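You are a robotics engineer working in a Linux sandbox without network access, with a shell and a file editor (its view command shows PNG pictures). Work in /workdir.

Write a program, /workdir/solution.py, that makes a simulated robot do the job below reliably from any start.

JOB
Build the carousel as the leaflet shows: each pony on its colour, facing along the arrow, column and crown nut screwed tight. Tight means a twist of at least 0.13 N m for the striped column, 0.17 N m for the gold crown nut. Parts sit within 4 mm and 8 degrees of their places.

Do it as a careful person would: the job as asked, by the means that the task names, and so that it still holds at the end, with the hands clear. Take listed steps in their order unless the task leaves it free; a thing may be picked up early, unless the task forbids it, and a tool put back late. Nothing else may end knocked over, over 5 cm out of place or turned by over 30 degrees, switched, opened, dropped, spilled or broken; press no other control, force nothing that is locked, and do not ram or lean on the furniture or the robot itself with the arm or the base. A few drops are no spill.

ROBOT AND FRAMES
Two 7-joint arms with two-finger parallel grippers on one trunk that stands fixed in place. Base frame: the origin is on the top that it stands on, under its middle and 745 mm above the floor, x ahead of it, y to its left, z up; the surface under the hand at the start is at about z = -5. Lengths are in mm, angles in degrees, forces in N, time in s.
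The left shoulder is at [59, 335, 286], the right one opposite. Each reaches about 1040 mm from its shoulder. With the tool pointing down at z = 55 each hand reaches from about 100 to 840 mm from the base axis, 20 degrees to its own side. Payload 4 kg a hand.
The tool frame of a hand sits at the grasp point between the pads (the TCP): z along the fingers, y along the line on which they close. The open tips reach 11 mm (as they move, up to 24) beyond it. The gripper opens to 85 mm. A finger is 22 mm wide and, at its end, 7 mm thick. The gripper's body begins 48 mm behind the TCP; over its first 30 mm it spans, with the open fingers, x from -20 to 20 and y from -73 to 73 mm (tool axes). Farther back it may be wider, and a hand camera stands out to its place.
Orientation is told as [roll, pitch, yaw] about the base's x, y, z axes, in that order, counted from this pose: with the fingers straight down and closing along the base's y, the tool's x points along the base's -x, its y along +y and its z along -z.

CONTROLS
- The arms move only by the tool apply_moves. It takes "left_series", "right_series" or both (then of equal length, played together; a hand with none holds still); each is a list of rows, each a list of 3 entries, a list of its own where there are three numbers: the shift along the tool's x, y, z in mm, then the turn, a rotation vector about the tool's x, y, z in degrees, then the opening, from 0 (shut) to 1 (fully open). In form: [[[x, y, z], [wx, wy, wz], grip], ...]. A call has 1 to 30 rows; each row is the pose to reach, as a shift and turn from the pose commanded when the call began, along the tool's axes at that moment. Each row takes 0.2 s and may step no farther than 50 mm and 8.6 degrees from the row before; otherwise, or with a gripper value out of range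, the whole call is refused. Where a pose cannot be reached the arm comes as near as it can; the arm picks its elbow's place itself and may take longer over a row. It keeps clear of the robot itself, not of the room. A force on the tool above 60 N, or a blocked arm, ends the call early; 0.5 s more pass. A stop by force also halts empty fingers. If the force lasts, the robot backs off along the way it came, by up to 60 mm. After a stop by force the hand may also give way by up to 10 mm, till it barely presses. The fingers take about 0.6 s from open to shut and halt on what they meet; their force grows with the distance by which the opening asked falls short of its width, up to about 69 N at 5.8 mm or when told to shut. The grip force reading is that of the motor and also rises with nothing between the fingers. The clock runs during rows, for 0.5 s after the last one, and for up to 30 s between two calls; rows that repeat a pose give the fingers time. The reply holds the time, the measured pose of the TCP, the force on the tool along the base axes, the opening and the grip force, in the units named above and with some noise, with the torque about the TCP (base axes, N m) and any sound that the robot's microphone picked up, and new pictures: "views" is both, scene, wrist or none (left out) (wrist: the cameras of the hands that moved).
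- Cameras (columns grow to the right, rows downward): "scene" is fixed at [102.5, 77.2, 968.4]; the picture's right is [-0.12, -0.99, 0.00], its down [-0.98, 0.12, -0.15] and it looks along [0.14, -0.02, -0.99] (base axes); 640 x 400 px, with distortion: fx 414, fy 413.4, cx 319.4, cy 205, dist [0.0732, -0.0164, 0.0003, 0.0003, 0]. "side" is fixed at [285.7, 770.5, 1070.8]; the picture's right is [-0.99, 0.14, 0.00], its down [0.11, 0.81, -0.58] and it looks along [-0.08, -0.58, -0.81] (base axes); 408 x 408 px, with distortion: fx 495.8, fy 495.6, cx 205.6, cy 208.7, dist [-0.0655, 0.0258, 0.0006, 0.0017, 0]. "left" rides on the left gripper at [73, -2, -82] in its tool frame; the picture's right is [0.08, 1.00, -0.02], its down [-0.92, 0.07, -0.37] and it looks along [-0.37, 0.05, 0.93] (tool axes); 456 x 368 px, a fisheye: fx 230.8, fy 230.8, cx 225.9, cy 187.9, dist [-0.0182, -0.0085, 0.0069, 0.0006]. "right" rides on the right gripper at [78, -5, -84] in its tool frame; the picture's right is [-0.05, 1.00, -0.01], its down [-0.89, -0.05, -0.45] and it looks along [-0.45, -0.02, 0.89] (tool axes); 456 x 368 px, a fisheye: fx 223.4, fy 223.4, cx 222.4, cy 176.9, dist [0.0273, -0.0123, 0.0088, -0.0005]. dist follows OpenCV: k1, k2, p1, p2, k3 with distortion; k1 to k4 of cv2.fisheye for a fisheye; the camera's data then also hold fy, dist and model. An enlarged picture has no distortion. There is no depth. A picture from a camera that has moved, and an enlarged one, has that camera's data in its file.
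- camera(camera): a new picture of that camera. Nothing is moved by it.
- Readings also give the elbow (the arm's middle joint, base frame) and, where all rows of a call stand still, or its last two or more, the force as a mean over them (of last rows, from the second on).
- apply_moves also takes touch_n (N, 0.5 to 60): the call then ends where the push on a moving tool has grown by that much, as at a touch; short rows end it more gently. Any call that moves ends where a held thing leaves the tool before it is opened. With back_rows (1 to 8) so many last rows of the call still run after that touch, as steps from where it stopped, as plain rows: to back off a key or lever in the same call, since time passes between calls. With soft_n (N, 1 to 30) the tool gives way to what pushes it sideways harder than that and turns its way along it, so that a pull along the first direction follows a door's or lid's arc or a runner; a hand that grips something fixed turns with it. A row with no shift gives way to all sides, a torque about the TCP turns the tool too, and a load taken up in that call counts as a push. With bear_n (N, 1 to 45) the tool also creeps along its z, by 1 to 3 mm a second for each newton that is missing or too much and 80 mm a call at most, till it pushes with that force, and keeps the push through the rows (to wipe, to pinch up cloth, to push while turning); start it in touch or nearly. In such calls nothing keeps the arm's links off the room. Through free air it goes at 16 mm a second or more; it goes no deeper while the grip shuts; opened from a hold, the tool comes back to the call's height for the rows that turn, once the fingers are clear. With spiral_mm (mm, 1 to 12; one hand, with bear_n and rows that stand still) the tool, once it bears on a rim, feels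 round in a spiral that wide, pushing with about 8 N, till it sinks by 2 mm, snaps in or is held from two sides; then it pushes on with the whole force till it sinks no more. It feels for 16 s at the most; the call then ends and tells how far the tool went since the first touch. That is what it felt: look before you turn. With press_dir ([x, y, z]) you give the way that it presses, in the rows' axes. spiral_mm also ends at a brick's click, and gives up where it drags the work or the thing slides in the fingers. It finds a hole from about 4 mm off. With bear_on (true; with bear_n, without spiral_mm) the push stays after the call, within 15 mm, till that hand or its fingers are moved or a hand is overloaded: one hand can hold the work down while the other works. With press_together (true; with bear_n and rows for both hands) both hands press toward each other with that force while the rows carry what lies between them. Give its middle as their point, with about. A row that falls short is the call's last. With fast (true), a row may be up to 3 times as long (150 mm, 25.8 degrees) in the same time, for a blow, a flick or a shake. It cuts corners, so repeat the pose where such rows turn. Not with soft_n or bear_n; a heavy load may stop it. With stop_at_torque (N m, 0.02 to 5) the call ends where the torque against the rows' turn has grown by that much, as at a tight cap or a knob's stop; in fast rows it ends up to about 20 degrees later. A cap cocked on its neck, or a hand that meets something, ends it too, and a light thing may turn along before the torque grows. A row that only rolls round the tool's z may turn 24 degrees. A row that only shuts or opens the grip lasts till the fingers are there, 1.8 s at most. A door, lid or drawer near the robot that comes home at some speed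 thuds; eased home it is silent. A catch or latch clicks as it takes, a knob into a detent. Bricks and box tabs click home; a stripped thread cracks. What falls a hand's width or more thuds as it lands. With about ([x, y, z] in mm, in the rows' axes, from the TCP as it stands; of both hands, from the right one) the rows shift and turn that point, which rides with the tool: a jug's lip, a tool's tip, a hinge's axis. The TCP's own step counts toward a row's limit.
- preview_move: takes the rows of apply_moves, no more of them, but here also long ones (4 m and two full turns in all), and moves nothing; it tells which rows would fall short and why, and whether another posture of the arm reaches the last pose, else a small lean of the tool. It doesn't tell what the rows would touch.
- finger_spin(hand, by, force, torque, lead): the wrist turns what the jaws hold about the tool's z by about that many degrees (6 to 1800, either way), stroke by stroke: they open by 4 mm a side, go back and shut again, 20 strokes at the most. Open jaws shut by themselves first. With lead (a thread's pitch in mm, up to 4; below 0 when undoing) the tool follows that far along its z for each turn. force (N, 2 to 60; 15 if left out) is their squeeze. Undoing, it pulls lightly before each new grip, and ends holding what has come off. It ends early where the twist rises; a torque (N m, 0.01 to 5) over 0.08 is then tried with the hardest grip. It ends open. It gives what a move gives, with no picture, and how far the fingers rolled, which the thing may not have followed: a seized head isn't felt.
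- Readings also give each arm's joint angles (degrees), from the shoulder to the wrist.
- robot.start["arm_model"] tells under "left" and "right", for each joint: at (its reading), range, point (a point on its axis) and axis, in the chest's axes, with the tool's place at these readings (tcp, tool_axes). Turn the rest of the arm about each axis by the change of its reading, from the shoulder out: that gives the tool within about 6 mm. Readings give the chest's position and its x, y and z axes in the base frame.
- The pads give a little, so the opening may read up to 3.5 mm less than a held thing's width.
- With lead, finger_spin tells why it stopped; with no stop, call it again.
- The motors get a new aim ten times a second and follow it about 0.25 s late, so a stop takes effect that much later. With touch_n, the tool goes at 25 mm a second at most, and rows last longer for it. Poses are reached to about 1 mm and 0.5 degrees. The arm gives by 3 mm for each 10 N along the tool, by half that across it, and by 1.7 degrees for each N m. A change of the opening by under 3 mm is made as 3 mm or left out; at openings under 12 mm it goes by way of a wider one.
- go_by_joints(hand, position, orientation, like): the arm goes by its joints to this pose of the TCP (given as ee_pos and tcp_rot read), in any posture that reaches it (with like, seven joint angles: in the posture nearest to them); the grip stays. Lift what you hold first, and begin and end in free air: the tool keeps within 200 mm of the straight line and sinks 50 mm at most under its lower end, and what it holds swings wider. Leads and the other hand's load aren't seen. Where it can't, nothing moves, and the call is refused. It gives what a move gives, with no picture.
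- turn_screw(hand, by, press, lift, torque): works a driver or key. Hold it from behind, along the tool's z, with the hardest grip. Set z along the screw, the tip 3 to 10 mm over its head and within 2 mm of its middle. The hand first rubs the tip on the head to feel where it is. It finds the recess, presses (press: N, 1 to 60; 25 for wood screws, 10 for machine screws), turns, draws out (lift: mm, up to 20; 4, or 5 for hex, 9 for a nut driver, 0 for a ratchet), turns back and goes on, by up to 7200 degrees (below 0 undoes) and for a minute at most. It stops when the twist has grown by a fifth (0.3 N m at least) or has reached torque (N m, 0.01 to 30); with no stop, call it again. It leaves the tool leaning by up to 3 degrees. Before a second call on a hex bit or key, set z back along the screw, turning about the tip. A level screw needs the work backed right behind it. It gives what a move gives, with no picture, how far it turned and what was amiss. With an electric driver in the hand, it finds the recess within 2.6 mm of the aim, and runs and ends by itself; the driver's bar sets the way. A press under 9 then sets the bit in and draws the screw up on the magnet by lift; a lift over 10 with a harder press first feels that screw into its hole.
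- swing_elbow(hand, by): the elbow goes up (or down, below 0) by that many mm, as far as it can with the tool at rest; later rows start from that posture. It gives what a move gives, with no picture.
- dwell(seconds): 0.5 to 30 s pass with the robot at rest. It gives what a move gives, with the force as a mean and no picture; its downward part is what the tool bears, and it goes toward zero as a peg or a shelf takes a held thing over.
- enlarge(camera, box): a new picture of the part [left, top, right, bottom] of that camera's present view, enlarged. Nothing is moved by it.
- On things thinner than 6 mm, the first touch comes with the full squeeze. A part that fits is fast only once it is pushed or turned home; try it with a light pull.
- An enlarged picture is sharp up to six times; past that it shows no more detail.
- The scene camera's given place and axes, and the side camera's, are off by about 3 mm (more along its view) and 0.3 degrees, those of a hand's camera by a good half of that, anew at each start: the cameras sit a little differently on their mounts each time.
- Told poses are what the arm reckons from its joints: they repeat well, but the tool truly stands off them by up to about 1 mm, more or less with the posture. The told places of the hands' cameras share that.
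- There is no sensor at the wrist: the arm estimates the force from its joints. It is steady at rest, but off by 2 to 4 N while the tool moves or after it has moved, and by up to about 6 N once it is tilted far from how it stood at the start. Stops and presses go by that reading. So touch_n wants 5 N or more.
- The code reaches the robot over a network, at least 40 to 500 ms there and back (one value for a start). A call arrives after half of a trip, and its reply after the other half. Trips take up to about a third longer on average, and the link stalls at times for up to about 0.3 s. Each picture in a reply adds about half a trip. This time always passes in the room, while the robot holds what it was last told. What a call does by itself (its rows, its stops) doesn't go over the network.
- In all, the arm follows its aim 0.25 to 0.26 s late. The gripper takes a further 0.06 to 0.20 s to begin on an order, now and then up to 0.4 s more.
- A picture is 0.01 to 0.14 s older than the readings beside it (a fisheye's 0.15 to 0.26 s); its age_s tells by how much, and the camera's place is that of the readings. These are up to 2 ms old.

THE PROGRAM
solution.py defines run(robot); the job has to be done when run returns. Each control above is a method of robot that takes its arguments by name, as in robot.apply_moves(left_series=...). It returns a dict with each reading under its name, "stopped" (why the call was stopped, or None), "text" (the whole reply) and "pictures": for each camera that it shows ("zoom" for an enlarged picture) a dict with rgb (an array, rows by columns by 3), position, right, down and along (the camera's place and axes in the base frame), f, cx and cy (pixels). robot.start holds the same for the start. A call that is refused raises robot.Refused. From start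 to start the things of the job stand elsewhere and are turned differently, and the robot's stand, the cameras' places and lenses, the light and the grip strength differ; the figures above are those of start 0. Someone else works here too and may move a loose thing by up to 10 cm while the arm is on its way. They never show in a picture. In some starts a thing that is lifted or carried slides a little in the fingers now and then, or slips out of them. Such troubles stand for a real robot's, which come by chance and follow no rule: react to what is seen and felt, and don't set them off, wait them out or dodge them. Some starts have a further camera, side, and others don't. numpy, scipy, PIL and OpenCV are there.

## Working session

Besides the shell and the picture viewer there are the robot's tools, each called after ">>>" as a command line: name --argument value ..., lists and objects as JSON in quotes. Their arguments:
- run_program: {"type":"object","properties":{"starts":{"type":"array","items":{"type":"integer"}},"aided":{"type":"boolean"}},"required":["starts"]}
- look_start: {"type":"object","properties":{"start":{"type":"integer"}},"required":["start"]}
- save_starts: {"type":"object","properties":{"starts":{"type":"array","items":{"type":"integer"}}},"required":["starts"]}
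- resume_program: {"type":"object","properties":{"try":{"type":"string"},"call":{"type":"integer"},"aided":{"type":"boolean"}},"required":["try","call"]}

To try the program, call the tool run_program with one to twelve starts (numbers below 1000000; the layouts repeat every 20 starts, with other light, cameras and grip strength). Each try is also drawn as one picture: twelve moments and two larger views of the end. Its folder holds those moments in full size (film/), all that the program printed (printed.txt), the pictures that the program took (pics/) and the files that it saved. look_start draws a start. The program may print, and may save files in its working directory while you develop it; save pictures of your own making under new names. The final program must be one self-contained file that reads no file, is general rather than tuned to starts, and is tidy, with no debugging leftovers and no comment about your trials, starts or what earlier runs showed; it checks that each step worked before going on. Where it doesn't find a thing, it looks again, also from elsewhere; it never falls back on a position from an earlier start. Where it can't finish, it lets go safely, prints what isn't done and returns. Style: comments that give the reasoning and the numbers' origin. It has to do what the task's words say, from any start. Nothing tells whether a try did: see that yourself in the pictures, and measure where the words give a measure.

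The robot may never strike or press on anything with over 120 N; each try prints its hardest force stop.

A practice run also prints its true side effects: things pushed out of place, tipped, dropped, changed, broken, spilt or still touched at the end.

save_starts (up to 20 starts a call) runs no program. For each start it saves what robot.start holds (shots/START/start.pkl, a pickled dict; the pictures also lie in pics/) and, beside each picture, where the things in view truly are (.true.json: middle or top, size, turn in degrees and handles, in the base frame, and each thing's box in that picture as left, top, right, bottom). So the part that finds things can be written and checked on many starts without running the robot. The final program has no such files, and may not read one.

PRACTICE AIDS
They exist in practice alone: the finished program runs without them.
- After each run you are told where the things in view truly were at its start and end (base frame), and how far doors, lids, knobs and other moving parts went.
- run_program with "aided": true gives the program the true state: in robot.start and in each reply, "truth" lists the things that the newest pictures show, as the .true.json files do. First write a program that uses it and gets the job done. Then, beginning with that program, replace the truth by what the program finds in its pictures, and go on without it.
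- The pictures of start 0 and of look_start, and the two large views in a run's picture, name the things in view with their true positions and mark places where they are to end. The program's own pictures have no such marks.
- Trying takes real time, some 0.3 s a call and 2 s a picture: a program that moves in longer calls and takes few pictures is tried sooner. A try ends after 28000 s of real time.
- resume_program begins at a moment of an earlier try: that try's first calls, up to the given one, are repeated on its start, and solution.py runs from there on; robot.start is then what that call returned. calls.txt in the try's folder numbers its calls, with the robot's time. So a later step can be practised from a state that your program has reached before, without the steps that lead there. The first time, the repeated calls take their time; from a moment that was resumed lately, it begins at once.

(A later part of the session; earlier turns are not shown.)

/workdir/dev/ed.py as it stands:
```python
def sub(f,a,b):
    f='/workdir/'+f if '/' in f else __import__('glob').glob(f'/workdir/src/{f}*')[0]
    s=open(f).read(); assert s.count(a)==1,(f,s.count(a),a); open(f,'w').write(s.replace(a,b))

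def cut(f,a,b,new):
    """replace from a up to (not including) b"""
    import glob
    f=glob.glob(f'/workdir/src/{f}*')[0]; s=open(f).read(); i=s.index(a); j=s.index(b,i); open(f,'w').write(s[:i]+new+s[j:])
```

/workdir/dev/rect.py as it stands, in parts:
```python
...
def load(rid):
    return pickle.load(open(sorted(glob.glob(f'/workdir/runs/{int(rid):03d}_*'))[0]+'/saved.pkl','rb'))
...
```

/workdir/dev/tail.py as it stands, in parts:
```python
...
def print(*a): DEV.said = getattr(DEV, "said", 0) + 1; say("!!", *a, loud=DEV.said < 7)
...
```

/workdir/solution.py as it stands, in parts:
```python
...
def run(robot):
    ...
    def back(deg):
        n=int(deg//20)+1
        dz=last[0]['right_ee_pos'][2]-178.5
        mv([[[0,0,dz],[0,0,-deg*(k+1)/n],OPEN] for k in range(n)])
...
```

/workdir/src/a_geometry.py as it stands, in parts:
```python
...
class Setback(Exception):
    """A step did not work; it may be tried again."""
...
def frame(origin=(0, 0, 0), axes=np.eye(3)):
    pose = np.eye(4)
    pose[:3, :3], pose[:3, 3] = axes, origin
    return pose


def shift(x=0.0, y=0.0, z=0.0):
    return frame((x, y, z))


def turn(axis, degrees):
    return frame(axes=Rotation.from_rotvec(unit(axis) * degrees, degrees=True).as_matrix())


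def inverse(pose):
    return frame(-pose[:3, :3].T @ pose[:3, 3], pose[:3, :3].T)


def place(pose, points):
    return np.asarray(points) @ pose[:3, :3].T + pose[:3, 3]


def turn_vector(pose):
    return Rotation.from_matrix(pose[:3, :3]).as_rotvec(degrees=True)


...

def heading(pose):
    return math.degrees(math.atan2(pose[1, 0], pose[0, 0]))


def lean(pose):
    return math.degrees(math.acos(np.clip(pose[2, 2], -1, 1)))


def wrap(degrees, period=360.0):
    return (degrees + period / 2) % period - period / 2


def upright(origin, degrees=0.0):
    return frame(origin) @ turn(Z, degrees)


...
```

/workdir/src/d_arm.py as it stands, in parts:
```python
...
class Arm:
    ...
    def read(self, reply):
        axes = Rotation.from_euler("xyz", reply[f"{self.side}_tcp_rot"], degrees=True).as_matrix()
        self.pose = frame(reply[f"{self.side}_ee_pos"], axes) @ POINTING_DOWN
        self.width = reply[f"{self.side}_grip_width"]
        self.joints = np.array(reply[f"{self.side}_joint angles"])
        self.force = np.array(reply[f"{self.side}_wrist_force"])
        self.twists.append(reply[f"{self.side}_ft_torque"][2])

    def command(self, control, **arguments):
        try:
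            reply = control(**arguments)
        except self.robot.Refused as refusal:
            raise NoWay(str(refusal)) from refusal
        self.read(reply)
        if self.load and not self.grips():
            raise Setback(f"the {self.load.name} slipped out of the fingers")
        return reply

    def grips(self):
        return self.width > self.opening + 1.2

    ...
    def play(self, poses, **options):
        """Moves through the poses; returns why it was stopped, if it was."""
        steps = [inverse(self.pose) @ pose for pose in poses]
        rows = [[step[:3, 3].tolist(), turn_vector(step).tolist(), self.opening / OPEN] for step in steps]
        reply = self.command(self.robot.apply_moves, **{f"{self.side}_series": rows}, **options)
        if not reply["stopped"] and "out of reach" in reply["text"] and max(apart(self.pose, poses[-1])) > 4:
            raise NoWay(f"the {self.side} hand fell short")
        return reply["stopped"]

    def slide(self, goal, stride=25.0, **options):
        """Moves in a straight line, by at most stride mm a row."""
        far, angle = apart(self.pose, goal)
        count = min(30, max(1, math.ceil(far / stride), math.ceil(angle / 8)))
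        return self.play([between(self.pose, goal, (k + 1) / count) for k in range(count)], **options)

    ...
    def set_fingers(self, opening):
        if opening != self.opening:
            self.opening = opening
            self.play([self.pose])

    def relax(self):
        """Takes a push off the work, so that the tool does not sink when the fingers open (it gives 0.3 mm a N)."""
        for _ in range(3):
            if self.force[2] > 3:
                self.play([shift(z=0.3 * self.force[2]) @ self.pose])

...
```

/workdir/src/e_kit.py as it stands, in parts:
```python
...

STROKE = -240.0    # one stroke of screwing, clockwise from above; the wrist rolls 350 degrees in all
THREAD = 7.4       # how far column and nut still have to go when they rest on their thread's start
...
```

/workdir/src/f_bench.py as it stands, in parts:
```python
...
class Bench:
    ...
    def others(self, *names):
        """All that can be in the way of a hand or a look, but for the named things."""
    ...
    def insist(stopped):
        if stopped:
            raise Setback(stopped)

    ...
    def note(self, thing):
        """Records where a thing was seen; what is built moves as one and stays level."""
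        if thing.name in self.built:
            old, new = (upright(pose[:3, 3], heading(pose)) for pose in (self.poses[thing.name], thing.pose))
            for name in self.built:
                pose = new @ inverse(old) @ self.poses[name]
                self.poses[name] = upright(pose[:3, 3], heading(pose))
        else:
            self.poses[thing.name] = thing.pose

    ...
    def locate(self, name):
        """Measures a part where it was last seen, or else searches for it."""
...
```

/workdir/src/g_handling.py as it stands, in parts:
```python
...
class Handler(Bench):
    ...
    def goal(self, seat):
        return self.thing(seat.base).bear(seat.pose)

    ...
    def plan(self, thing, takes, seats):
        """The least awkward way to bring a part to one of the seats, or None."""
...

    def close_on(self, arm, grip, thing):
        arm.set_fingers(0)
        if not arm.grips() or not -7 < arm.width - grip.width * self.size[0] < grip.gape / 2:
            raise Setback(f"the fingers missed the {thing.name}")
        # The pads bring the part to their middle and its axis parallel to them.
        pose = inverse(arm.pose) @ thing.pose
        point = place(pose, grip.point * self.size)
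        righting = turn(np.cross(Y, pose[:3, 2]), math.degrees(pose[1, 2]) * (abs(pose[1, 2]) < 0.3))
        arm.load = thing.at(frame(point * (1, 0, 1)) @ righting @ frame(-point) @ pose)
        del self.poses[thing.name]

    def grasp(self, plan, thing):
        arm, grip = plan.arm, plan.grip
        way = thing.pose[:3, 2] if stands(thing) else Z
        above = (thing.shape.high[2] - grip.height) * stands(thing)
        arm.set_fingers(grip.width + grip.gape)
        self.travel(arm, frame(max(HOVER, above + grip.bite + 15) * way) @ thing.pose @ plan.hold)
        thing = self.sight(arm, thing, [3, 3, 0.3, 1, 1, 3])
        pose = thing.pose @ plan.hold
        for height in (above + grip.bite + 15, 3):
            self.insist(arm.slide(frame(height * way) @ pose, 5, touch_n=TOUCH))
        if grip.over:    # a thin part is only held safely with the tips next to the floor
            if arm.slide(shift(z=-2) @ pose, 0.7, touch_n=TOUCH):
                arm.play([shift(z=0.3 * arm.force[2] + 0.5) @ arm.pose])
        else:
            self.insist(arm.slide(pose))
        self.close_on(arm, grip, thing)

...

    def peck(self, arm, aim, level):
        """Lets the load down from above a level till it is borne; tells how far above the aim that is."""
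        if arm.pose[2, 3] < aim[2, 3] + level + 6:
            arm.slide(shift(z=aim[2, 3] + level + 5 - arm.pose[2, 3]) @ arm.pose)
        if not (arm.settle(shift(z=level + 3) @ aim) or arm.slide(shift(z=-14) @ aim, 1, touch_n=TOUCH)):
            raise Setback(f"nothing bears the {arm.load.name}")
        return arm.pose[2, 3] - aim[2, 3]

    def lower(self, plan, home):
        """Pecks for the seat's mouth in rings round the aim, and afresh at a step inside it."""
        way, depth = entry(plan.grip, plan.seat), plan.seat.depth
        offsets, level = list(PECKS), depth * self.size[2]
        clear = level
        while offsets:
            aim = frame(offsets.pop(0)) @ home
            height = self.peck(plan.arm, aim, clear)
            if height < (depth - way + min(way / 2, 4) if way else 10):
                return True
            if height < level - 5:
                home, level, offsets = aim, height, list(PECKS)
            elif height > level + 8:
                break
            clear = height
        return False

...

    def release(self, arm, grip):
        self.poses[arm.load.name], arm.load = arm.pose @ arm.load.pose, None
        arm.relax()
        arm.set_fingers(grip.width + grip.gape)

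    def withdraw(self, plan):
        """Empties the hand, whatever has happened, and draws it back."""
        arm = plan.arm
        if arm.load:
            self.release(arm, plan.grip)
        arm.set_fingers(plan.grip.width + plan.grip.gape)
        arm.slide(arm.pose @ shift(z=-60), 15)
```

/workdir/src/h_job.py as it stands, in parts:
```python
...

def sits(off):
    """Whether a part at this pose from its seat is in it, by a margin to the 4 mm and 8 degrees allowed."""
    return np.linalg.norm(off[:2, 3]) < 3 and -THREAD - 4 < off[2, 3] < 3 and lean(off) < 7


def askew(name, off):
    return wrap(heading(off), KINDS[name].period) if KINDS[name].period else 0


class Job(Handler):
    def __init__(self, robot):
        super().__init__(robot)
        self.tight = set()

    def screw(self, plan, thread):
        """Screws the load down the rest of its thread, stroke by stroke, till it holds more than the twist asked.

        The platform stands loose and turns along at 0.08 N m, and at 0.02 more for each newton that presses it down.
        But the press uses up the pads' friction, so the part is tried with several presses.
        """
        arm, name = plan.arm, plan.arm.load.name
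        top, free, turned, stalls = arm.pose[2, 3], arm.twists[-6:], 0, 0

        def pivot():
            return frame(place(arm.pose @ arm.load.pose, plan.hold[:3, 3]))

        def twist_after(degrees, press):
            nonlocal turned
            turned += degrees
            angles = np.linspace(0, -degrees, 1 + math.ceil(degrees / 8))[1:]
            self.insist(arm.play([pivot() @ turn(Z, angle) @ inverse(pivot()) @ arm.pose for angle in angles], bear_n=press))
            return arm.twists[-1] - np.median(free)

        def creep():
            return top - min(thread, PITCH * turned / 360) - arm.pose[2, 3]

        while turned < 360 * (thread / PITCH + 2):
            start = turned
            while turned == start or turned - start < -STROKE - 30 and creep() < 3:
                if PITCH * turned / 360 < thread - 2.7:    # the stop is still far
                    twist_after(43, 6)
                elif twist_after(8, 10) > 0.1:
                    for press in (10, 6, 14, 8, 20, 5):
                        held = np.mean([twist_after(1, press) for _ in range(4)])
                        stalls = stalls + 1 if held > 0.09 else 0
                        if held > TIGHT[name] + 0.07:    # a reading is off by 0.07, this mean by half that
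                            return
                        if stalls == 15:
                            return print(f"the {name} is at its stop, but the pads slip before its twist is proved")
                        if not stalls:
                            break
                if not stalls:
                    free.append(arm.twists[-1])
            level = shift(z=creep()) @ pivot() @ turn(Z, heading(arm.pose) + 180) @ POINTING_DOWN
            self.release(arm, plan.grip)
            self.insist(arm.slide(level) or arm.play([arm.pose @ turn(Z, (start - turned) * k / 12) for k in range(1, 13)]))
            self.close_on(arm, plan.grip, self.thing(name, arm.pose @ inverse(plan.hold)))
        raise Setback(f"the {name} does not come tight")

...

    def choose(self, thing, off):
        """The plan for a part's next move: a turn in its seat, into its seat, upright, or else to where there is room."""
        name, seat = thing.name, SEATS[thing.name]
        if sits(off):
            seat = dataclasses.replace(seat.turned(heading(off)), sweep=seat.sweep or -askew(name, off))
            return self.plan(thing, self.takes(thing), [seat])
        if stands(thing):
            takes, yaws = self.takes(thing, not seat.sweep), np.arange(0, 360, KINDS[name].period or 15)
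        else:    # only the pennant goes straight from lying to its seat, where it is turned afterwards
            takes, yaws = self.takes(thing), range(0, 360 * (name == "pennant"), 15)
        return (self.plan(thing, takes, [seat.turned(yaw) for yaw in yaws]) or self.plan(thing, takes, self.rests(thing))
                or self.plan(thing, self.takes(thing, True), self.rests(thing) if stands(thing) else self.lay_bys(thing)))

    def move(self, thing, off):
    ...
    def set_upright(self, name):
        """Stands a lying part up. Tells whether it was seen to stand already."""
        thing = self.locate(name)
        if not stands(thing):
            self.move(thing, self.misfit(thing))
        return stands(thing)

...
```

>>> resume_program --try "017_start1" --call 587 --aided true

```text
start 1: the program crashed; ended at 1038 s after 17 calls; force stops 0; side effects: the hand isn't clear of carousel roof; picture: runs/018_start1/film.png
truly, at the start (base frame, mm): pink carousel pony middle [239.0, 244.0, 52.0], turned -79.0 degrees; teal carousel pony middle [256.0, 153.0, 52.0], turned -79.0 degrees; purple carousel pony middle [334.0, 168.0, 52.0], turned -79.0 degrees; yellow carousel pony middle [316.0, 259.0, 52.0], turned -79.0 degrees; striped canopy middle [433.0, -187.0, 25.0], turned -126.0 degrees; blue pennant middle [282.0, 314.0, 3.0], turned -8.0 degrees; striped column middle [312.0, -112.0, 69.0], turned -60.0 degrees; gold crown nut middle [250.0, -86.0, 15.0], turned 156.0 degrees; carousel leaflet middle [630.0, 6.0, 129.0], turned -79.0 degrees; carousel platform middle [336.0, 11.0, 20.0], turned -79.0 degrees; green work board middle [354.0, 15.0, 6.0], turned -79.0 degrees; toilet roll middle [574.0, 376.0, 45.0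], turned -72.0 degrees; pink t-shirt middle [476.0, -445.0, 28.0], its own corners (two of the hem, then the upper outer ends) [[496.0, -522.0, -2.0], [474.0, -453.0, -2.0], [563.0, -378.0, -3.0], [411.0, -514.0, -3.0]], the middle of its top edge [482.0, -359.0, 1.0], 20% lying open
truly, at the end (base frame, mm): pink carousel pony middle [311.0, 68.0, 58.0], turned -80.0 degrees; teal carousel pony middle [370.0, 31.0, 58.0], turned 10.0 degrees; purple carousel pony middle [408.0, 90.0, 58.0], turned 100.0 degrees; yellow carousel pony middle [349.0, 127.0, 58.0], turned -170.0 degrees; striped canopy middle [359.0, 79.0, 126.0], turned -140.0 degrees; blue pennant middle [282.0, 316.0, 3.0], turned -9.0 degrees; striped column middle [359.0, 79.0, 92.0], turned -23.0 degrees; gold crown nut middle [359.0, 79.0, 166.0], turned -108.0 degrees; carousel platform middle [359.0, 79.0, 20.0], turned -80.0 degrees; green work board middle [355.0, 16.0, 6.0], turned -79.0 degrees; carousel leaflet middle [630.0, 6.0, 129.0], turned -79.0 degrees; toilet roll middle [574.0, 376.0, 45.0], turned -72.0 degrees
start d canopy -140.0 [359.0, 79.0, 126.0] | d column -23.0 [359.0, 79.0, 92.0] | rown nut -108.0 [360.0, 79.0, 166.0] | platform -80.0 [359.0, 79.0, 20.0]
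Traceback (most recent call last):
  File "solution.py", line 22, in run
    back(48)
    ~~~~^^^^
  File "solution.py", line 14, in back
    mv([[[0,0,dz],[0,0,-deg*(k+1)/n],OPEN] for k in range(n)])
    ~~^^^^^^^^^^^^^^^^^^^^^^^^^^^^^^^^^^^^^^^^^^^^^^^^^^^^^^^^
  File "solution.py", line 5, in mv
    last[0]=robot.apply_moves(right_series=rows, **kw); return last[0]
            ~~~~~~~~~~~~~~~~~^^^^^^^^^^^^^^^^^^^^^^^^^
Refused: row 1 steps farther than a row can; nothing moved
```

```bash
cd /workdir; sed -i 's/n=int(deg\/\/20)+1/n=int(deg\/\/8)+1/' solution.py
```

```text
(no output)
```

>>> resume_program --try "017_start1" --call 587 --aided true

```text
start 1: the program ran to its end; ended at 1223 s after 183 calls; force stops 0; side effects: the hand isn't clear of carousel roof; picture: runs/019_start1/film.png
truly, at the start (base frame, mm): pink carousel pony middle [239.0, 244.0, 52.0], turned -79.0 degrees; teal carousel pony middle [256.0, 153.0, 52.0], turned -79.0 degrees; purple carousel pony middle [334.0, 168.0, 52.0], turned -79.0 degrees; yellow carousel pony middle [316.0, 259.0, 52.0], turned -79.0 degrees; striped canopy middle [433.0, -187.0, 25.0], turned -126.0 degrees; blue pennant middle [282.0, 314.0, 3.0], turned -8.0 degrees; striped column middle [312.0, -112.0, 69.0], turned -60.0 degrees; gold crown nut middle [250.0, -86.0, 15.0], turned 156.0 degrees; carousel leaflet middle [630.0, 6.0, 129.0], turned -79.0 degrees; carousel platform middle [336.0, 11.0, 20.0], turned -79.0 degrees; green work board middle [354.0, 15.0, 6.0], turned -79.0 degrees; toilet roll middle [574.0, 376.0, 45.0], turned -72.0 degrees; pink t-shirt middle [476.0, -445.0, 28.0], its own corners (two of the hem, then the upper outer ends) [[496.0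, -522.0, -2.0], [474.0, -453.0, -2.0], [563.0, -378.0, -3.0], [411.0, -514.0, -3.0]], the middle of its top edge [482.0, -359.0, 1.0], 20% lying open
truly, at the end (base frame, mm): pink carousel pony middle [408.0, 91.0, 58.0], turned 105.0 degrees; purple carousel pony middle [314.0, 61.0, 58.0], turned -75.0 degrees; yellow carousel pony middle [376.0, 29.0, 58.0], turned 15.0 degrees; striped canopy middle [361.0, 76.0, 126.0], turned 41.0 degrees; blue pennant middle [283.0, 316.0, 3.0], turned -9.0 degrees; striped column middle [361.0, 76.0, 92.0], turned 162.0 degrees; gold crown nut middle [361.0, 76.0, 166.0], turned 66.0 degrees; carousel platform middle [361.0, 76.0, 20.0], turned 105.0 degrees; green work board middle [355.0, 16.0, 6.0], turned -79.0 degrees; carousel leaflet middle [630.0, 6.0, 129.0], turned -79.0 degrees; toilet roll middle [574.0, 376.0, 45.0], turned -72.0 degrees
 0.05] [1.5, 0.8, -0.7]
   T 0.060 [0.05, 0.02, 0.0, 0.07, 0.12, 0.12, 0.17, 0.09, 0.09, 0.03, -0.03, -0.06]
   z [178.5, 178.3, 177.7, 177.4, 177.4, 177.1, 176.8, 176.5, 176.1, 175.8, 175.7, 175.5]
   F [1.5, 0.9, 3.7, 2.1, 1.9, 3.7, 1.9, 4.2, 1.6, 4.5, 3.2, 2.8] w 25.1 33.5 -48.1
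    d canopy -175.0 [360.0, 79.0, 126.0] | d column -56.0 [360.0, 79.0, 92.0] | rown nut -150.0 [360.0, 79.0, 166.0] | platform -112.0 [360.0, 79.0, 20.0]
press 5 base -0.064 [-0.02, -0.03, -0.06, -0.06, -0.08, -0.08, -0.1, -0.09, -0.12, -0.07, -0.02, -0.04] [1.9, 0.9, -0.4]
   T 0.060 [0.16, 0.12, 0.05, 0.07, 0.18, 0.2, 0.09, 0.14, 0.06, -0.01, -0.08, -0.1]
   z [179.5, 179.0, 178.7, 178.3, 177.9, 177.5, 177.2, 177.1, 176.8, 176.1, 175.7, 175.4]
   F [2.6, 3.6, 4.2, 4.4, 3.8, 3.9, 3.8, 3.8, 4.0, 3.3, 2.7, 6.6] w 25.1 32.9 -47.0
    d canopy -175.0 [360.0, 79.0, 126.0] | d column -56.0 [360.0, 79.0, 92.0] | rown nut -151.0 [360.0, 79.0, 166.0] | platform -112.0 [360.0, 79.0, 20.0]
press 7 base 0.030 [0.1, 0.06, 0.05, 0.08, 0.08, -0.01, 0.01, -0.02, -0.03, -0.01, 0.03, 0.02] [2.7, 0.0, -1.8]
   T 0.101 [0.12, 0.07, -0.03, 0.1, 0.15, 0.24, 0.17, 0.14, 0.16, 0.07, 0.06, -0.05]
   z [178.7, 178.0, 177.5, 177.1, 176.6, 176.0, 175.5, 175.1, 174.6, 174.0, 173.3, 172.8]
   F [5.3, 7.0, 4.3, 4.3, 6.8, 6.0, 7.6, 4.3, 5.8, 5.8, 3.7, 5.0] w 25.1 32.6 -46.0
    d canopy -176.0 [360.0, 79.0, 126.0] | d column -56.0 [360.0, 79.0, 92.0] | rown nut -151.0 [360.0, 79.0, 166.0] | platform -112.0 [360.0, 79.0, 20.0]
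press 0 base -0.088 [-0.07, -0.05, -0.12, -0.09, -0.06, -0.09, -0.07, -0.15, -0.1, -0.11, -0.06, -0.08] [2.9, 1.1, -1.5]
   T 0.163 [0.12, 0.08, 0.07, 0.11, 0.18, 0.24, 0.18, 0.18, 0.19, 0.2, 0.16, 0.12]
   z [178.5, 178.5, 178.4, 178.4, 178.3, 178.3, 178.3, 178.3, 178.3, 178.3, 178.2, 178.2]
   F [-1.2, -1.4, -2.2, -2.1, -2.1, -1.3, -1.3, -1.7, -0.7, -2.0, -2.1, -2.5] w 25.7 32.8 -44.8
    d canopy 160.0 [361.0, 79.0, 126.0] | d column -80.0 [361.0, 78.0, 92.0] | rown nut -175.0 [361.0, 78.0, 166.0] | platform -136.0 [361.0, 78.0, 20.0]
clock: 1223.0
left_ee_pos: [199.8, 572.2, 380.3]
left_tcp_rot: [-0.1, 0.1, 150.2]
left_wrist_force: [1.7, -1.0, -1.4]
left_mean force: [1.66, -1.0, -1.34]
left_ft_torque: [0.06, 0.27, 0.11]
left_grip_width: 84.9
left_gripper_force: 0.1
left_joint angles: [-54.3, -4.9, 5.4, 97.7, 0.4, 87.1, 89.5]
lef None
spin d canopy 41.0 [361.0, 76.0, 126.0] | d column 162.0 [361.0, 76.0, 92.0] | rown nut 66.0 [361.0, 76.0, 166.0] | platform 105.0 [361.0, 76.0, 20.0]
```

```bash
cd /workdir; head -14 runs/019_start1/printed.txt | cut -c1-250
```

```text
start d canopy -140.0 [359.0, 79.0, 126.0] | d column -23.0 [359.0, 79.0, 92.0] | rown nut -108.0 [360.0, 79.0, 166.0] | platform -80.0 [359.0, 79.0, 20.0]
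press 0 base -0.118 [-0.08, -0.15, -0.13, -0.11, -0.13, -0.17, -0.12, -0.1, -0.09, -0.13, -0.11, -0.09] [3.5, -0.2, -2.0]
   T 0.074 [0.0, -0.08, -0.02, 0.0, 0.14, 0.01, 0.1, 0.09, 0.16, 0.06, 0.07, 0.13]
   z [179.0, 178.9, 178.9, 178.9, 178.7, 179.0, 178.9, 178.9, 178.8, 178.8, 178.7, 178.8]
   F [-1.3, -0.7, -1.4, -1.2, -0.6, -0.7, -2.5, -2.4, -0.5, -2.1, -1.1, -1.8] w 25.1 33.0 -49.5
    d canopy -168.0 [362.0, 78.0, 126.0] | d column -50.0 [362.0, 78.0, 92.0] | rown nut -143.0 [362.0, 78.0, 166.0] | platform -107.0 [362.0, 78.0, 20.0]
press 2 base -0.035 [-0.06, -0.05, -0.1, -0.04, -0.05, -0.02, 0.02, 0.0, 0.03, -0.01, -0.06, -0.08] [2.7, -0.2, -1.1]
   T 0.019 [0.08, 0.01, 0.03, 0.03, 0.1, 0.14, 0.04, 0.02, -0.01, -0.05, -0.06, -0.05]
   z [178.3, 178.1, 177.9, 177.7, 177.5, 177.2, 177.0, 176.6, 176.3, 176.1, 176.1, 176.0]
   F [-2.1, 0.6, 2.0, 1.2, 2.1, 2.1, 3.0, 1.0, 2.3, 1.4, 3.6, 1.1] w 25.1 32.8 -48.9
    d canopy -173.0 [361.0, 79.0, 126.0] | d column -55.0 [361.0, 79.0, 92.0] | rown nut -149.0 [361.0, 79.0, 166.0] | platform -111.0 [361.0, 79.0, 20.0]
press 3.5 base -0.069 [-0.12, -0.11, -0.1, -0.08, -0.14, -0.12, -0.09, -0.08, -0.04, -0.02, 0.02, 0.05] [1.5, 0.8, -0.7]
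   T 0.060 [0.05, 0.02, 0.0, 0.07, 0.12, 0.12, 0.17, 0.09, 0.09, 0.03, -0.03, -0.06]
   z [178.5, 178.3, 177.7, 177.4, 177.4, 177.1, 176.8, 176.5, 176.1, 175.8, 175.7, 175.5]
```

```bash
cd /workdir; cat > solution.py <<'E'
import numpy as np
def run(robot):
    last=[robot.start]
    def mv(rows, **kw):
        last[0]=robot.apply_moves(right_series=rows, **kw); return last[0]
    def truth(tag):
        r=robot.camera(camera='right')
        print(tag, ' | '.join(f"{t['name'][-8:]} {t['yaw']}" for t in r['truth'] if any(w in t['name'] for w in ('nut','platform','column','canopy'))))
    T=lambda r:r['right_ft_torque'][2]
    OPEN=32/85
    def back(deg):
        n=int(deg//8)+1
        dz=last[0]['right_ee_pos'][2]-179.5
        mv([[[0,0,dz],[0,0,-deg*(k+1)/n],OPEN] for k in range(n)])
    mv([[[0,0,-3],[0,0,0],0]]); mv([[[0,0,0],[0,0,10],0]])
    mv([[[0,0,0],[0,0,0],OPEN]])
    print('rest',[T(robot.dwell(seconds=0.5)) for _ in range(8)])
    print('still rows',[T(mv([[[0,0,0],[0,0,0],OPEN]])) for _ in range(6)])
    print('fingers',[T(mv([[[0,0,0],[0,0,0],OPEN+0.1*(k%2==0)]])) for k in range(6)])
    for dz in (0,0.7,1.5,3,-0.7):
        back(30); out=[]
        for k in range(5):
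            f0=last[0]['right_wrist_force'][2]; b0=T(last[0])
            c=mv([[[0,0,0],[0,0,0],0]])
            a=mv([[[0,0,dz],[0,0,0],0],[[0,0,dz],[0,0,3],0],[[0,0,dz],[0,0,6],0]])
            b=mv([[[0,0,0],[0,0,0],OPEN]])
            out.append(f"[b0 {b0} c {T(c)} A {T(a)} B {T(b)} = {T(a)-T(b):.2f} F {f0} {c['right_wrist_force'][2]} {a['right_wrist_force'][2]} {b['right_wrist_force'][2]} z {b['right_ee_pos'][2]}]")
        print('dz',dz,'\n   '+'\n   '.join(out)); truth('   ')
E
```

```text
(no output)
```

>>> resume_program --try "017_start1" --call 587 --aided true

```text
start 1: the program ran to its end; ended at 1167 s after 108 calls; force stops 0; side effects: the hand isn't clear of carousel roof; picture: runs/020_start1/film.png
truly, at the start (base frame, mm): pink carousel pony middle [239.0, 244.0, 52.0], turned -79.0 degrees; teal carousel pony middle [256.0, 153.0, 52.0], turned -79.0 degrees; purple carousel pony middle [334.0, 168.0, 52.0], turned -79.0 degrees; yellow carousel pony middle [316.0, 259.0, 52.0], turned -79.0 degrees; striped canopy middle [433.0, -187.0, 25.0], turned -126.0 degrees; blue pennant middle [282.0, 314.0, 3.0], turned -8.0 degrees; striped column middle [312.0, -112.0, 69.0], turned -60.0 degrees; gold crown nut middle [250.0, -86.0, 15.0], turned 156.0 degrees; carousel leaflet middle [630.0, 6.0, 129.0], turned -79.0 degrees; carousel platform middle [336.0, 11.0, 20.0], turned -79.0 degrees; green work board middle [354.0, 15.0, 6.0], turned -79.0 degrees; toilet roll middle [574.0, 376.0, 45.0], turned -72.0 degrees; pink t-shirt middle [476.0, -445.0, 28.0], its own corners (two of the hem, then the upper outer ends) [[496.0, -522.0, -2.0], [474.0, -453.0, -2.0], [563.0, -378.0, -3.0], [411.0, -514.0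, -3.0]], the middle of its top edge [482.0, -359.0, 1.0], 20% lying open
truly, at the end (base frame, mm): pink carousel pony middle [330.0, 117.0, 58.0], turned -145.0 degrees; purple carousel pony middle [390.0, 39.0, 58.0], turned 35.0 degrees; yellow carousel pony middle [399.0, 108.0, 58.0], turned 125.0 degrees; striped canopy middle [360.0, 78.0, 126.0], turned 152.0 degrees; blue pennant middle [282.0, 316.0, 3.0], turned -9.0 degrees; striped column middle [360.0, 78.0, 92.0], turned -89.0 degrees; gold crown nut middle [360.0, 78.0, 166.0], turned 174.0 degrees; carousel platform middle [360.0, 78.0, 20.0], turned -145.0 degrees; green work board middle [355.0, 16.0, 6.0], turned -79.0 degrees; carousel leaflet middle [630.0, 6.0, 129.0], turned -79.0 degrees; toilet roll middle [574.0, 376.0, 45.0], turned -72.0 degrees
rest [-0.03, -0.03, -0.05, -0.03, -0.03, -0.04, -0.04, -0.01]
still rows [-0.04, -0.05, -0.04, -0.02, -0.04, -0.03]
fingers [-0.04, -0.05, -0.03, -0.04, -0.05, -0.04]
dz 0 
   [b0 -0.11 c -0.05 A 0.15 B -0.02 = 0.17 F -0.8 -0.7 -1.4 -1.0 z 177.2]
   [b0 -0.02 c -0.03 A 0.08 B -0.09 = 0.17 F -1.0 -1.6 -2.0 -2.0 z 176.9]
   [b0 -0.09 c -0.09 A 0.07 B -0.11 = 0.18 F -2.0 -1.6 -0.6 -1.7 z 177.0]
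   [b0 -0.11 c -0.08 A -0.01 B -0.12 = 0.11 F -1.7 -1.1 -1.7 -1.1 z 176.8]
   [b0 -0.12 c -0.07 A 0.17 B -0.03 = 0.20 F -1.1 -2.0 -1.4 -1.2 z 177.0]
    d canopy -167.0 | d column -49.0 | rown nut -143.0 | platform -106.0
dz 0.7 
   [b0 -0.12 c -0.13 A -0.1 B -0.12 = 0.02 F -1.4 -1.2 1.1 -1.8 z 178.3]
   [b0 -0.12 c -0.15 A -0.17 B -0.15 = -0.02 F -1.8 -1.8 -1.4 -1.4 z 178.5]
   [b0 -0.15 c -0.18 A -0.01 B -0.14 = 0.13 F -1.4 -1.3 2.2 -1.9 z 177.3]
   [b0 -0.14 c -0.14 A 0.19 B -0.04 = 0.23 F -1.9 -1.7 -0.8 -1.7 z 177.2]
   [b0 -0.04 c -0.03 A 0.2 B -0.11 = 0.31 F -1.7 -1.6 1.1 -1.4 z 175.7]
    d canopy -175.0 | d column -58.0 | rown nut -152.0 | platform -114.0
dz 1.5 
   [b0 -0.08 c -0.04 A 0.15 B -0.06 = 0.21 F -0.3 -1.8 0.6 -2.2 z 178.3]
   [b0 -0.06 c -0.07 A 0.01 B -0.04 = 0.05 F -2.2 -1.8 0.0 -1.0 z 177.1]
   [b0 -0.04 c -0.07 A 0.0 B -0.05 = 0.05 F -1.0 -0.7 1.5 -1.5 z 177.0]
   [b0 -0.05 c -0.06 A -0.07 B -0.09 = 0.02 F -1.5 -1.4 3.7 -1.5 z 176.4]
   [b0 -0.09 c -0.1 A 0.18 B -0.13 = 0.31 F -1.5 -1.4 6.2 -0.3 z 175.9]
    d canopy -176.0 | d column -58.0 | rown nut -153.0 | platform -114.0
dz 3 
   [b0 -0.07 c -0.02 A 0.05 B -0.11 = 0.16 F -2.2 -1.6 4.2 -2.1 z 175.7]
   [b0 -0.11 c -0.13 A -0.13 B -0.08 = -0.05 F -2.1 -1.8 4.4 -1.7 z 174.4]
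   [b0 -0.08 c -0.09 A -0.01 B -0.05 = 0.04 F -1.7 -1.7 10.5 0.6 z 172.6]
   [b0 -0.05 c -0.08 A 0.01 B -0.04 = 0.05 F 0.6 1.1 14.4 -0.7 z 172.9]
   [b0 -0.04 c -0.1 A 0.16 B -0.07 = 0.23 F -0.7 -0.6 19.0 -1.8 z 172.9]
    d canopy -176.0 | d column -58.0 | rown nut -155.0 | platform -114.0
dz -0.7 
   [b0 -0.03 c 0.03 A 0.08 B 0.03 = 0.05 F -1.7 -1.4 -2.0 -0.9 z 169.1]
   [b0 0.03 c 0.08 A -0.05 B -0.07 = 0.02 F -0.9 0.1 -3.9 -1.4 z 169.0]
   [b0 -0.07 c -0.05 A 0.1 B -0.01 = 0.11 F -1.4 -1.1 -3.6 -0.8 z 169.6]
   [b0 -0.01 c 0.05 A 0.08 B 0.0 = 0.08 F -0.8 -0.6 -0.2 -0.2 z 169.7]
   [b0 0.0 c 0.0 A 0.0 B -0.08 = 0.08 F -0.2 -0.2 -2.3 -1.1 z 170.9]
    d canopy 152.0 | d column -89.0 | rown nut 174.0 | platform -145.0
```

```bash
cd /workdir; head -22 runs/020_start1/printed.txt | cut -c1-250
```

```text
rest [-0.03, -0.03, -0.05, -0.03, -0.03, -0.04, -0.04, -0.01]
still rows [-0.04, -0.05, -0.04, -0.02, -0.04, -0.03]
fingers [-0.04, -0.05, -0.03, -0.04, -0.05, -0.04]
dz 0 
   [b0 -0.11 c -0.05 A 0.15 B -0.02 = 0.17 F -0.8 -0.7 -1.4 -1.0 z 177.2]
   [b0 -0.02 c -0.03 A 0.08 B -0.09 = 0.17 F -1.0 -1.6 -2.0 -2.0 z 176.9]
   [b0 -0.09 c -0.09 A 0.07 B -0.11 = 0.18 F -2.0 -1.6 -0.6 -1.7 z 177.0]
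   [b0 -0.11 c -0.08 A -0.01 B -0.12 = 0.11 F -1.7 -1.1 -1.7 -1.1 z 176.8]
   [b0 -0.12 c -0.07 A 0.17 B -0.03 = 0.20 F -1.1 -2.0 -1.4 -1.2 z 177.0]
    d canopy -167.0 | d column -49.0 | rown nut -143.0 | platform -106.0
dz 0.7 
   [b0 -0.12 c -0.13 A -0.1 B -0.12 = 0.02 F -1.4 -1.2 1.1 -1.8 z 178.3]
   [b0 -0.12 c -0.15 A -0.17 B -0.15 = -0.02 F -1.8 -1.8 -1.4 -1.4 z 178.5]
   [b0 -0.15 c -0.18 A -0.01 B -0.14 = 0.13 F -1.4 -1.3 2.2 -1.9 z 177.3]
   [b0 -0.14 c -0.14 A 0.19 B -0.04 = 0.23 F -1.9 -1.7 -0.8 -1.7 z 177.2]
   [b0 -0.04 c -0.03 A 0.2 B -0.11 = 0.31 F -1.7 -1.6 1.1 -1.4 z 175.7]
    d canopy -175.0 | d column -58.0 | rown nut -152.0 | platform -114.0
dz 1.5 
   [b0 -0.08 c -0.04 A 0.15 B -0.06 = 0.21 F -0.3 -1.8 0.6 -2.2 z 178.3]
   [b0 -0.06 c -0.07 A 0.01 B -0.04 = 0.05 F -2.2 -1.8 0.0 -1.0 z 177.1]
   [b0 -0.04 c -0.07 A 0.0 B -0.05 = 0.05 F -1.0 -0.7 1.5 -1.5 z 177.0]
   [b0 -0.05 c -0.06 A -0.07 B -0.09 = 0.02 F -1.5 -1.4 3.7 -1.5 z 176.4]
```

```bash
cd /workdir; cp -r src tmp/src_017; cat dev/ed.py
python3 - <<'E'
import sys; sys.path.insert(0,'dev')
from ed import *
cut('h','def sits(off):','def askew','''def sits(off):
    """Whether a part at this pose from its seat is in it: near the seat, nothing else holds it upright at that height."""
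    return np.linalg.norm(off[:2, 3]) < 15 and -THREAD - 4 < off[2, 3] < 3 and lean(off) < 7


''')
cut('h','    def screw(self','    def choose','''    def screw(self, plan, thread):
        """Screws the load down the rest of its thread, stroke by stroke, till it has twice held more than is asked.

        The torque reading is off by 0.07 N m after each move but steady at rest, so the twist is what the reading falls
        by as the fingers open. The platform stands loose and turns along at 0.1 to 0.2 N m, and at 0.02 more for each
        newton that presses it down. But the press uses up the pads' friction, so several presses are tried.
        """
        arm, name = plan.arm, plan.arm.load.name
        top = place(arm.pose @ arm.load.pose, plan.hold[:3, 3])    # on the part's axis, level with the TCP
        free, held, turned, stroke = arm.twists[-6:], [], 0, 0

        def due():
            return top - min(thread, PITCH * turned / 360) * Z

        def twist(degrees, press):
            nonlocal turned, stroke
            if not arm.load or stroke > -STROKE - 30 or arm.pose[2, 3] < due()[2] - 3:    # the pads creep under a press
                self.release(plan)
                level = upright(due(), heading(arm.pose) + 180) @ POINTING_DOWN
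                back = [turn(Z, angle) for angle in steps(-stroke, 20)]
                self.insist(arm.slide(level) or arm.play([arm.pose @ roll for roll in back]) or arm.slide(level @ back[-1]))
                self.close_on(plan, self.thing(name, arm.pose @ inverse(plan.hold)))
                stroke = 0
            turned, stroke = turned + degrees, stroke + degrees
            point = place(arm.pose @ arm.load.pose, plan.hold[:3, 3])
            poses = [upright((*top[:2], point[2]), angle) @ frame(-point) @ arm.pose for angle in steps(-degrees, 8)]
            self.insist(arm.play(poses, **({"bear_n": press} if press else {})))
            return arm.twists[-1]

        while PITCH * turned / 360 < thread - 2.7:    # the stop is still more than a turn away
            free.append(twist(43, 6))
        while PITCH * turned / 360 < thread + 5:
            free.append(twist(8, 10))
            if free[-1] < np.median(free) + 0.1:
                continue
            for press in itertools.cycle((6, 0, 14, 3, 9)):
                reading = arm.twists[-1]
                self.release(plan)
                held.append(reading - arm.twists[-1])
                if sum(value > TIGHT[name] + 0.04 for value in held) == 2:    # that fall is off by 0.04
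                    return
                if sum(value > 0.1 for value in held) == 12:
                    return print(f"the {name} is at its stop, but the pads slip at about {max(held):.2f} N m")
                if press == 14 and max(held[-3:]) < 0.1:    # it still turns freely
                    break
                twist(5, press)
        raise Setback(f"the {name} does not come tight")

    def misfit(self, thing):
        """A part's pose from its final seat, as the views that measured it show both."""
        seat = SEATS[thing.name]
        if seat.base in self.built:
            under = frame((thing.pose - self.goal(seat))[:3, 3] * (1, 1, 0))
            # Above the deck, a part at its seat's height shows where the carousel has got to.
            if sits(inverse(self.goal(seat) if seat.base == "platform" else under @ self.goal(seat)) @ thing.pose):
                self.note(self.thing(seat.base, under @ self.poses[seat.base]))
                base, match = fit(self.thing(seat.base), self.views, [2, 2, 1, 0, 0, 5], self.others(seat.base))
                if match > LIKELY:
                    self.note(base)
        return inverse(self.goal(seat)) @ thing.pose

''')
sub('h','''        thing = self.locate(name)
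        off = self.misfit(thing)
        if not sits(off) or abs''','''        expected = name in self.tight or name in self.poses and sits(inverse(self.goal(SEATS[name])) @ self.poses[name])
        thing = self.locate(name)
        off = self.misfit(thing)
        if expected and not sits(off):    # it must not be lifted before the platform has been looked for too
            raise Setback(f"the {name} is not seen in its seat")
        if not sits(off) or abs''')
sub('a','''def heading(pose):''','''def steps(total, longest):
    """The sums of equal steps, none longer than that, which make up the total."""
    return np.linspace(0, total, 1 + max(1, math.ceil(abs(total) / longest)))[1:]


def heading(pose):''')
sub('d','''        steps = [inverse(self.pose) @ pose for pose in poses]
        rows = [[step[:3, 3].tolist(), turn_vector(step).tolist(), self.opening / OPEN] for step in steps]''','''        moves = [inverse(self.pose) @ pose for pose in poses]
        rows = [[move[:3, 3].tolist(), turn_vector(move).tolist(), self.opening / OPEN] for move in moves]''')
sub('d','''        self.read(reply)
        if self.load and not self.grips():
            raise Setback(f"the {self.load.name} slipped out of the fingers")
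''','''        width = self.width
        self.read(reply)
        if self.load and not self.grips():
            raise Setback(f"the {self.load.name} slipped out of the fingers")
        if self.load and self.width < width - 4:    # it may hang lower by the length of the column's spindle
            self.load.pose = frame(-45 * self.pose[2, :3]) @ self.load.pose
            raise Setback(f"the {self.load.name} slid in the fingers")
''')
sub('g','''    def close_on(self, arm, grip, thing):
''','''    def close_on(self, plan, thing):
        arm, grip = plan.arm, plan.grip
''')
sub('g','self.close_on(arm, grip, thing)','self.close_on(plan, thing)')
cut('g','    def release(self','        arm.slide(arm.pose @ shift(z=-60)','''    def release(self, plan):
        arm = plan.arm
        if arm.load:
            self.poses[arm.load.name], arm.load = arm.pose @ arm.load.pose, None
            arm.relax()
        arm.set_fingers(plan.grip.width + plan.grip.gape)

    def withdraw(self, plan):
        """Empties the hand, whatever has happened, and draws it back."""
        self.release(plan)
''')
sub('g','        arm.slide(arm.pose @ shift(z=-60), 15)','        plan.arm.slide(plan.arm.pose @ shift(z=-60), 15)')
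sub('g','def peck(self, arm, aim, level):','def peck(self, arm, aim, level, beyond=14):')
sub('g','arm.slide(shift(z=-14) @ aim, 1,','arm.slide(shift(z=-beyond) @ aim, 1,')
sub('g','height = self.peck(plan.arm, aim, clear)','height = self.peck(plan.arm, aim, clear, 14 if depth else 50)')
sub('f','''            old, new = (upright(pose[:3, 3], heading(pose)) for pose in (self.poses[thing.name], thing.pose))
            for name in self.built:
                pose = new @ inverse(old) @ self.poses[name]
''','''            old = self.poses[thing.name]
            change = upright(thing.pose[:3, 3], askew(thing.name, inverse(old) @ thing.pose)) @ frame(-old[:3, 3])
            for name in self.built:
                pose = change @ self.poses[name]
''')
cut('h','def askew','class Job','')
sub('e','''STROKE = -240''','''
def askew(name, pose):
    """The least turn about its axis by which a part in this pose looks turned."""
    return wrap(heading(pose), KINDS[name].period) if KINDS[name].period else 0


STROKE = -240''')
E
cat dev/why.py; python3 dev/why.py 17 4 "pink pony" 2>&1 | tail -20; grep "!!\|TESTDROP" runs/017_start{4,6,18,19}/log.txt | cut -c1-120
```

```text
def sub(f,a,b):
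    f='/workdir/'+f if '/' in f else __import__('glob').glob(f'/workdir/src/{f}*')[0]
    s=open(f).read(); assert s.count(a)==1,(f,s.count(a),a); open(f,'w').write(s.replace(a,b))

def cut(f,a,b,new):
    """replace from a up to (not including) b"""
    import glob
    f=glob.glob(f'/workdir/src/{f}*')[0]; s=open(f).read(); i=s.index(a); j=s.index(b,i); open(f,'w').write(s[:i]+new+s[j:])
exec(open('/workdir/dev/lib.py').read())
import collections
def why(j,name,top=14):
    th=j.thing(name); b=j.thing('board')
    print('ends on board',b.to_own(th.to_base(np.array([[0,0,0],[0,0,th.shape.high[2]],[th.shape.high[0],0,39]]))).round(), 'world', th.middle.round())
    H=j.holds(th,True)
    C=collections.Counter()
    for grip,hold in H:
        P=th.pose@hold; ps=[shift(z=r)@P for r in (1,20,45,80)]; r=[]
        if all(max(a.chain.posture(p)[1] for p in ps[::3])==math.inf for a in j.arms): r.append('ik')
        op=round(grip.width+grip.gape)
        for o in j.others(name):
            for nm,sh,l in (('body',gripper_shape(op,4),3),('fing',gripper_shape(op,0,4),.5)):
                if min(Thing('h',sh,p).clearance([o],15) for p in ps)<=l: r.append(nm+':'+(o.name if len(o.shape.pieces)>5 or o.name!='board' else 'surr'))
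        C[(grip.height,tuple(r))]+=1
    for k,v in sorted(C.items(),key=lambda e:(len(e[0][1]),e[0][0]))[:top]: print(k,v)
if __name__=='__main__':
    run,s,name=int(sys.argv[1]),int(sys.argv[2]),sys.argv[3]
    S=dump(run,s)['states']; ks=[k for k in S if k!='start']; k=int(sys.argv[4]) if len(sys.argv)>4 else ks[-1]
    j=fakejob(s%20,S[k]); j.wary=False; why(j,name)
ends on board [[-271.   10.    1.]
 [-267.   12.   98.]
 [-239.   11.   39.]] world [333. 146.  56.]
(89, ()) 10
(89, ('fing:purple pony',)) 38
runs/017_start4/log.txt:[  49  119.0] !! no clear way for the right hand
runs/017_start4/log.txt:[  81  181.9]   TESTDROP column 0.37
runs/017_start4/log.txt:[ 123  254.1] !! the column slipped out of the fingers
runs/017_start4/log.txt:[ 210  464.2] !! the column is not to be found
runs/017_start4/log.txt:[ 450  861.5]   TESTDROP purple pony 0.69
runs/017_start4/log.txt:[ 455  867.8] !! the purple pony slipped out of the fingers
runs/017_start4/log.txt:[ 499  964.8] !! no hand gets at the purple pony
runs/017_start4/log.txt:[ 511  987.3] !! no hand gets at the purple pony
runs/017_start4/log.txt:[ 523 1008.7] !! no hand gets at the purple pony
runs/017_start4/log.txt:[ 535 1028.9] !! no hand gets at the purple pony
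runs/017_start4/log.txt:[ 547 1051.4] !! no hand gets at the purple pony
runs/017_start4/log.txt:[ 559 1073.3] !! no hand gets at the purple pony
runs/017_start6/log.txt:[ 270  411.3]   TESTDROP teal pony 0.99
runs/017_start6/log.txt:[ 275  417.7] !! the teal pony slipped out of the fingers
runs/017_start6/log.txt:[ 297  453.7] !! no hand gets at the teal pony
runs/017_start6/log.txt:[ 309  481.8] !! no hand gets at the teal pony
runs/017_start6/log.txt:[ 321  510.0] !! no hand gets at the teal pony
runs/017_start6/log.txt:[ 333  538.2] !! no hand gets at the teal pony
runs/017_start6/log.txt:[ 345  566.4] !! no hand gets at the teal pony
runs/017_start6/log.txt:[ 357  594.7] !! no hand gets at the teal pony
runs/017_start18/log.txt:[ 302  552.0]   TESTDROP pink pony 0.78
runs/017_start18/log.txt:[ 307  558.0] !! the pink pony slipped out of the fingers
runs/017_start18/log.txt:[ 389  749.1] !! the pink pony is not to be found
runs/017_start18/log.txt:[ 468  931.1] !! the pink pony is not to be found
runs/017_start18/log.txt:[ 547 1113.2] !! the pink pony is not to be found
runs/017_start18/log.txt:[ 626 1292.5] !! the pink pony is not to be found
runs/017_start18/log.txt:[ 705 1471.2] !! the pink pony is not to be found
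runs/017_start18/log.txt:[ 784 1651.0] !! the pink pony is not to be found
runs/017_start19/log.txt:[  87  181.8] !! the right hand fell short
runs/017_start19/log.txt:[ 415  578.0]   TESTDROP teal pony 0.28
runs/017_start19/log.txt:[ 420  584.1] !! the teal pony slipped out of the fingers
runs/017_start19/log.txt:[ 493  728.1] !! the teal pony is not to be found
runs/017_start19/log.txt:[ 565  865.0] !! the teal pony is not to be found
runs/017_start19/log.txt:[ 639 1007.9] !! the teal pony is not to be found
runs/017_start19/log.txt:[ 711 1142.4] !! the teal pony is not to be found
runs/017_start19/log.txt:[ 785 1281.3] !! the teal pony is not to be found
runs/017_start19/log.txt:[ 857 1414.7] !! the teal pony is not to be found
```

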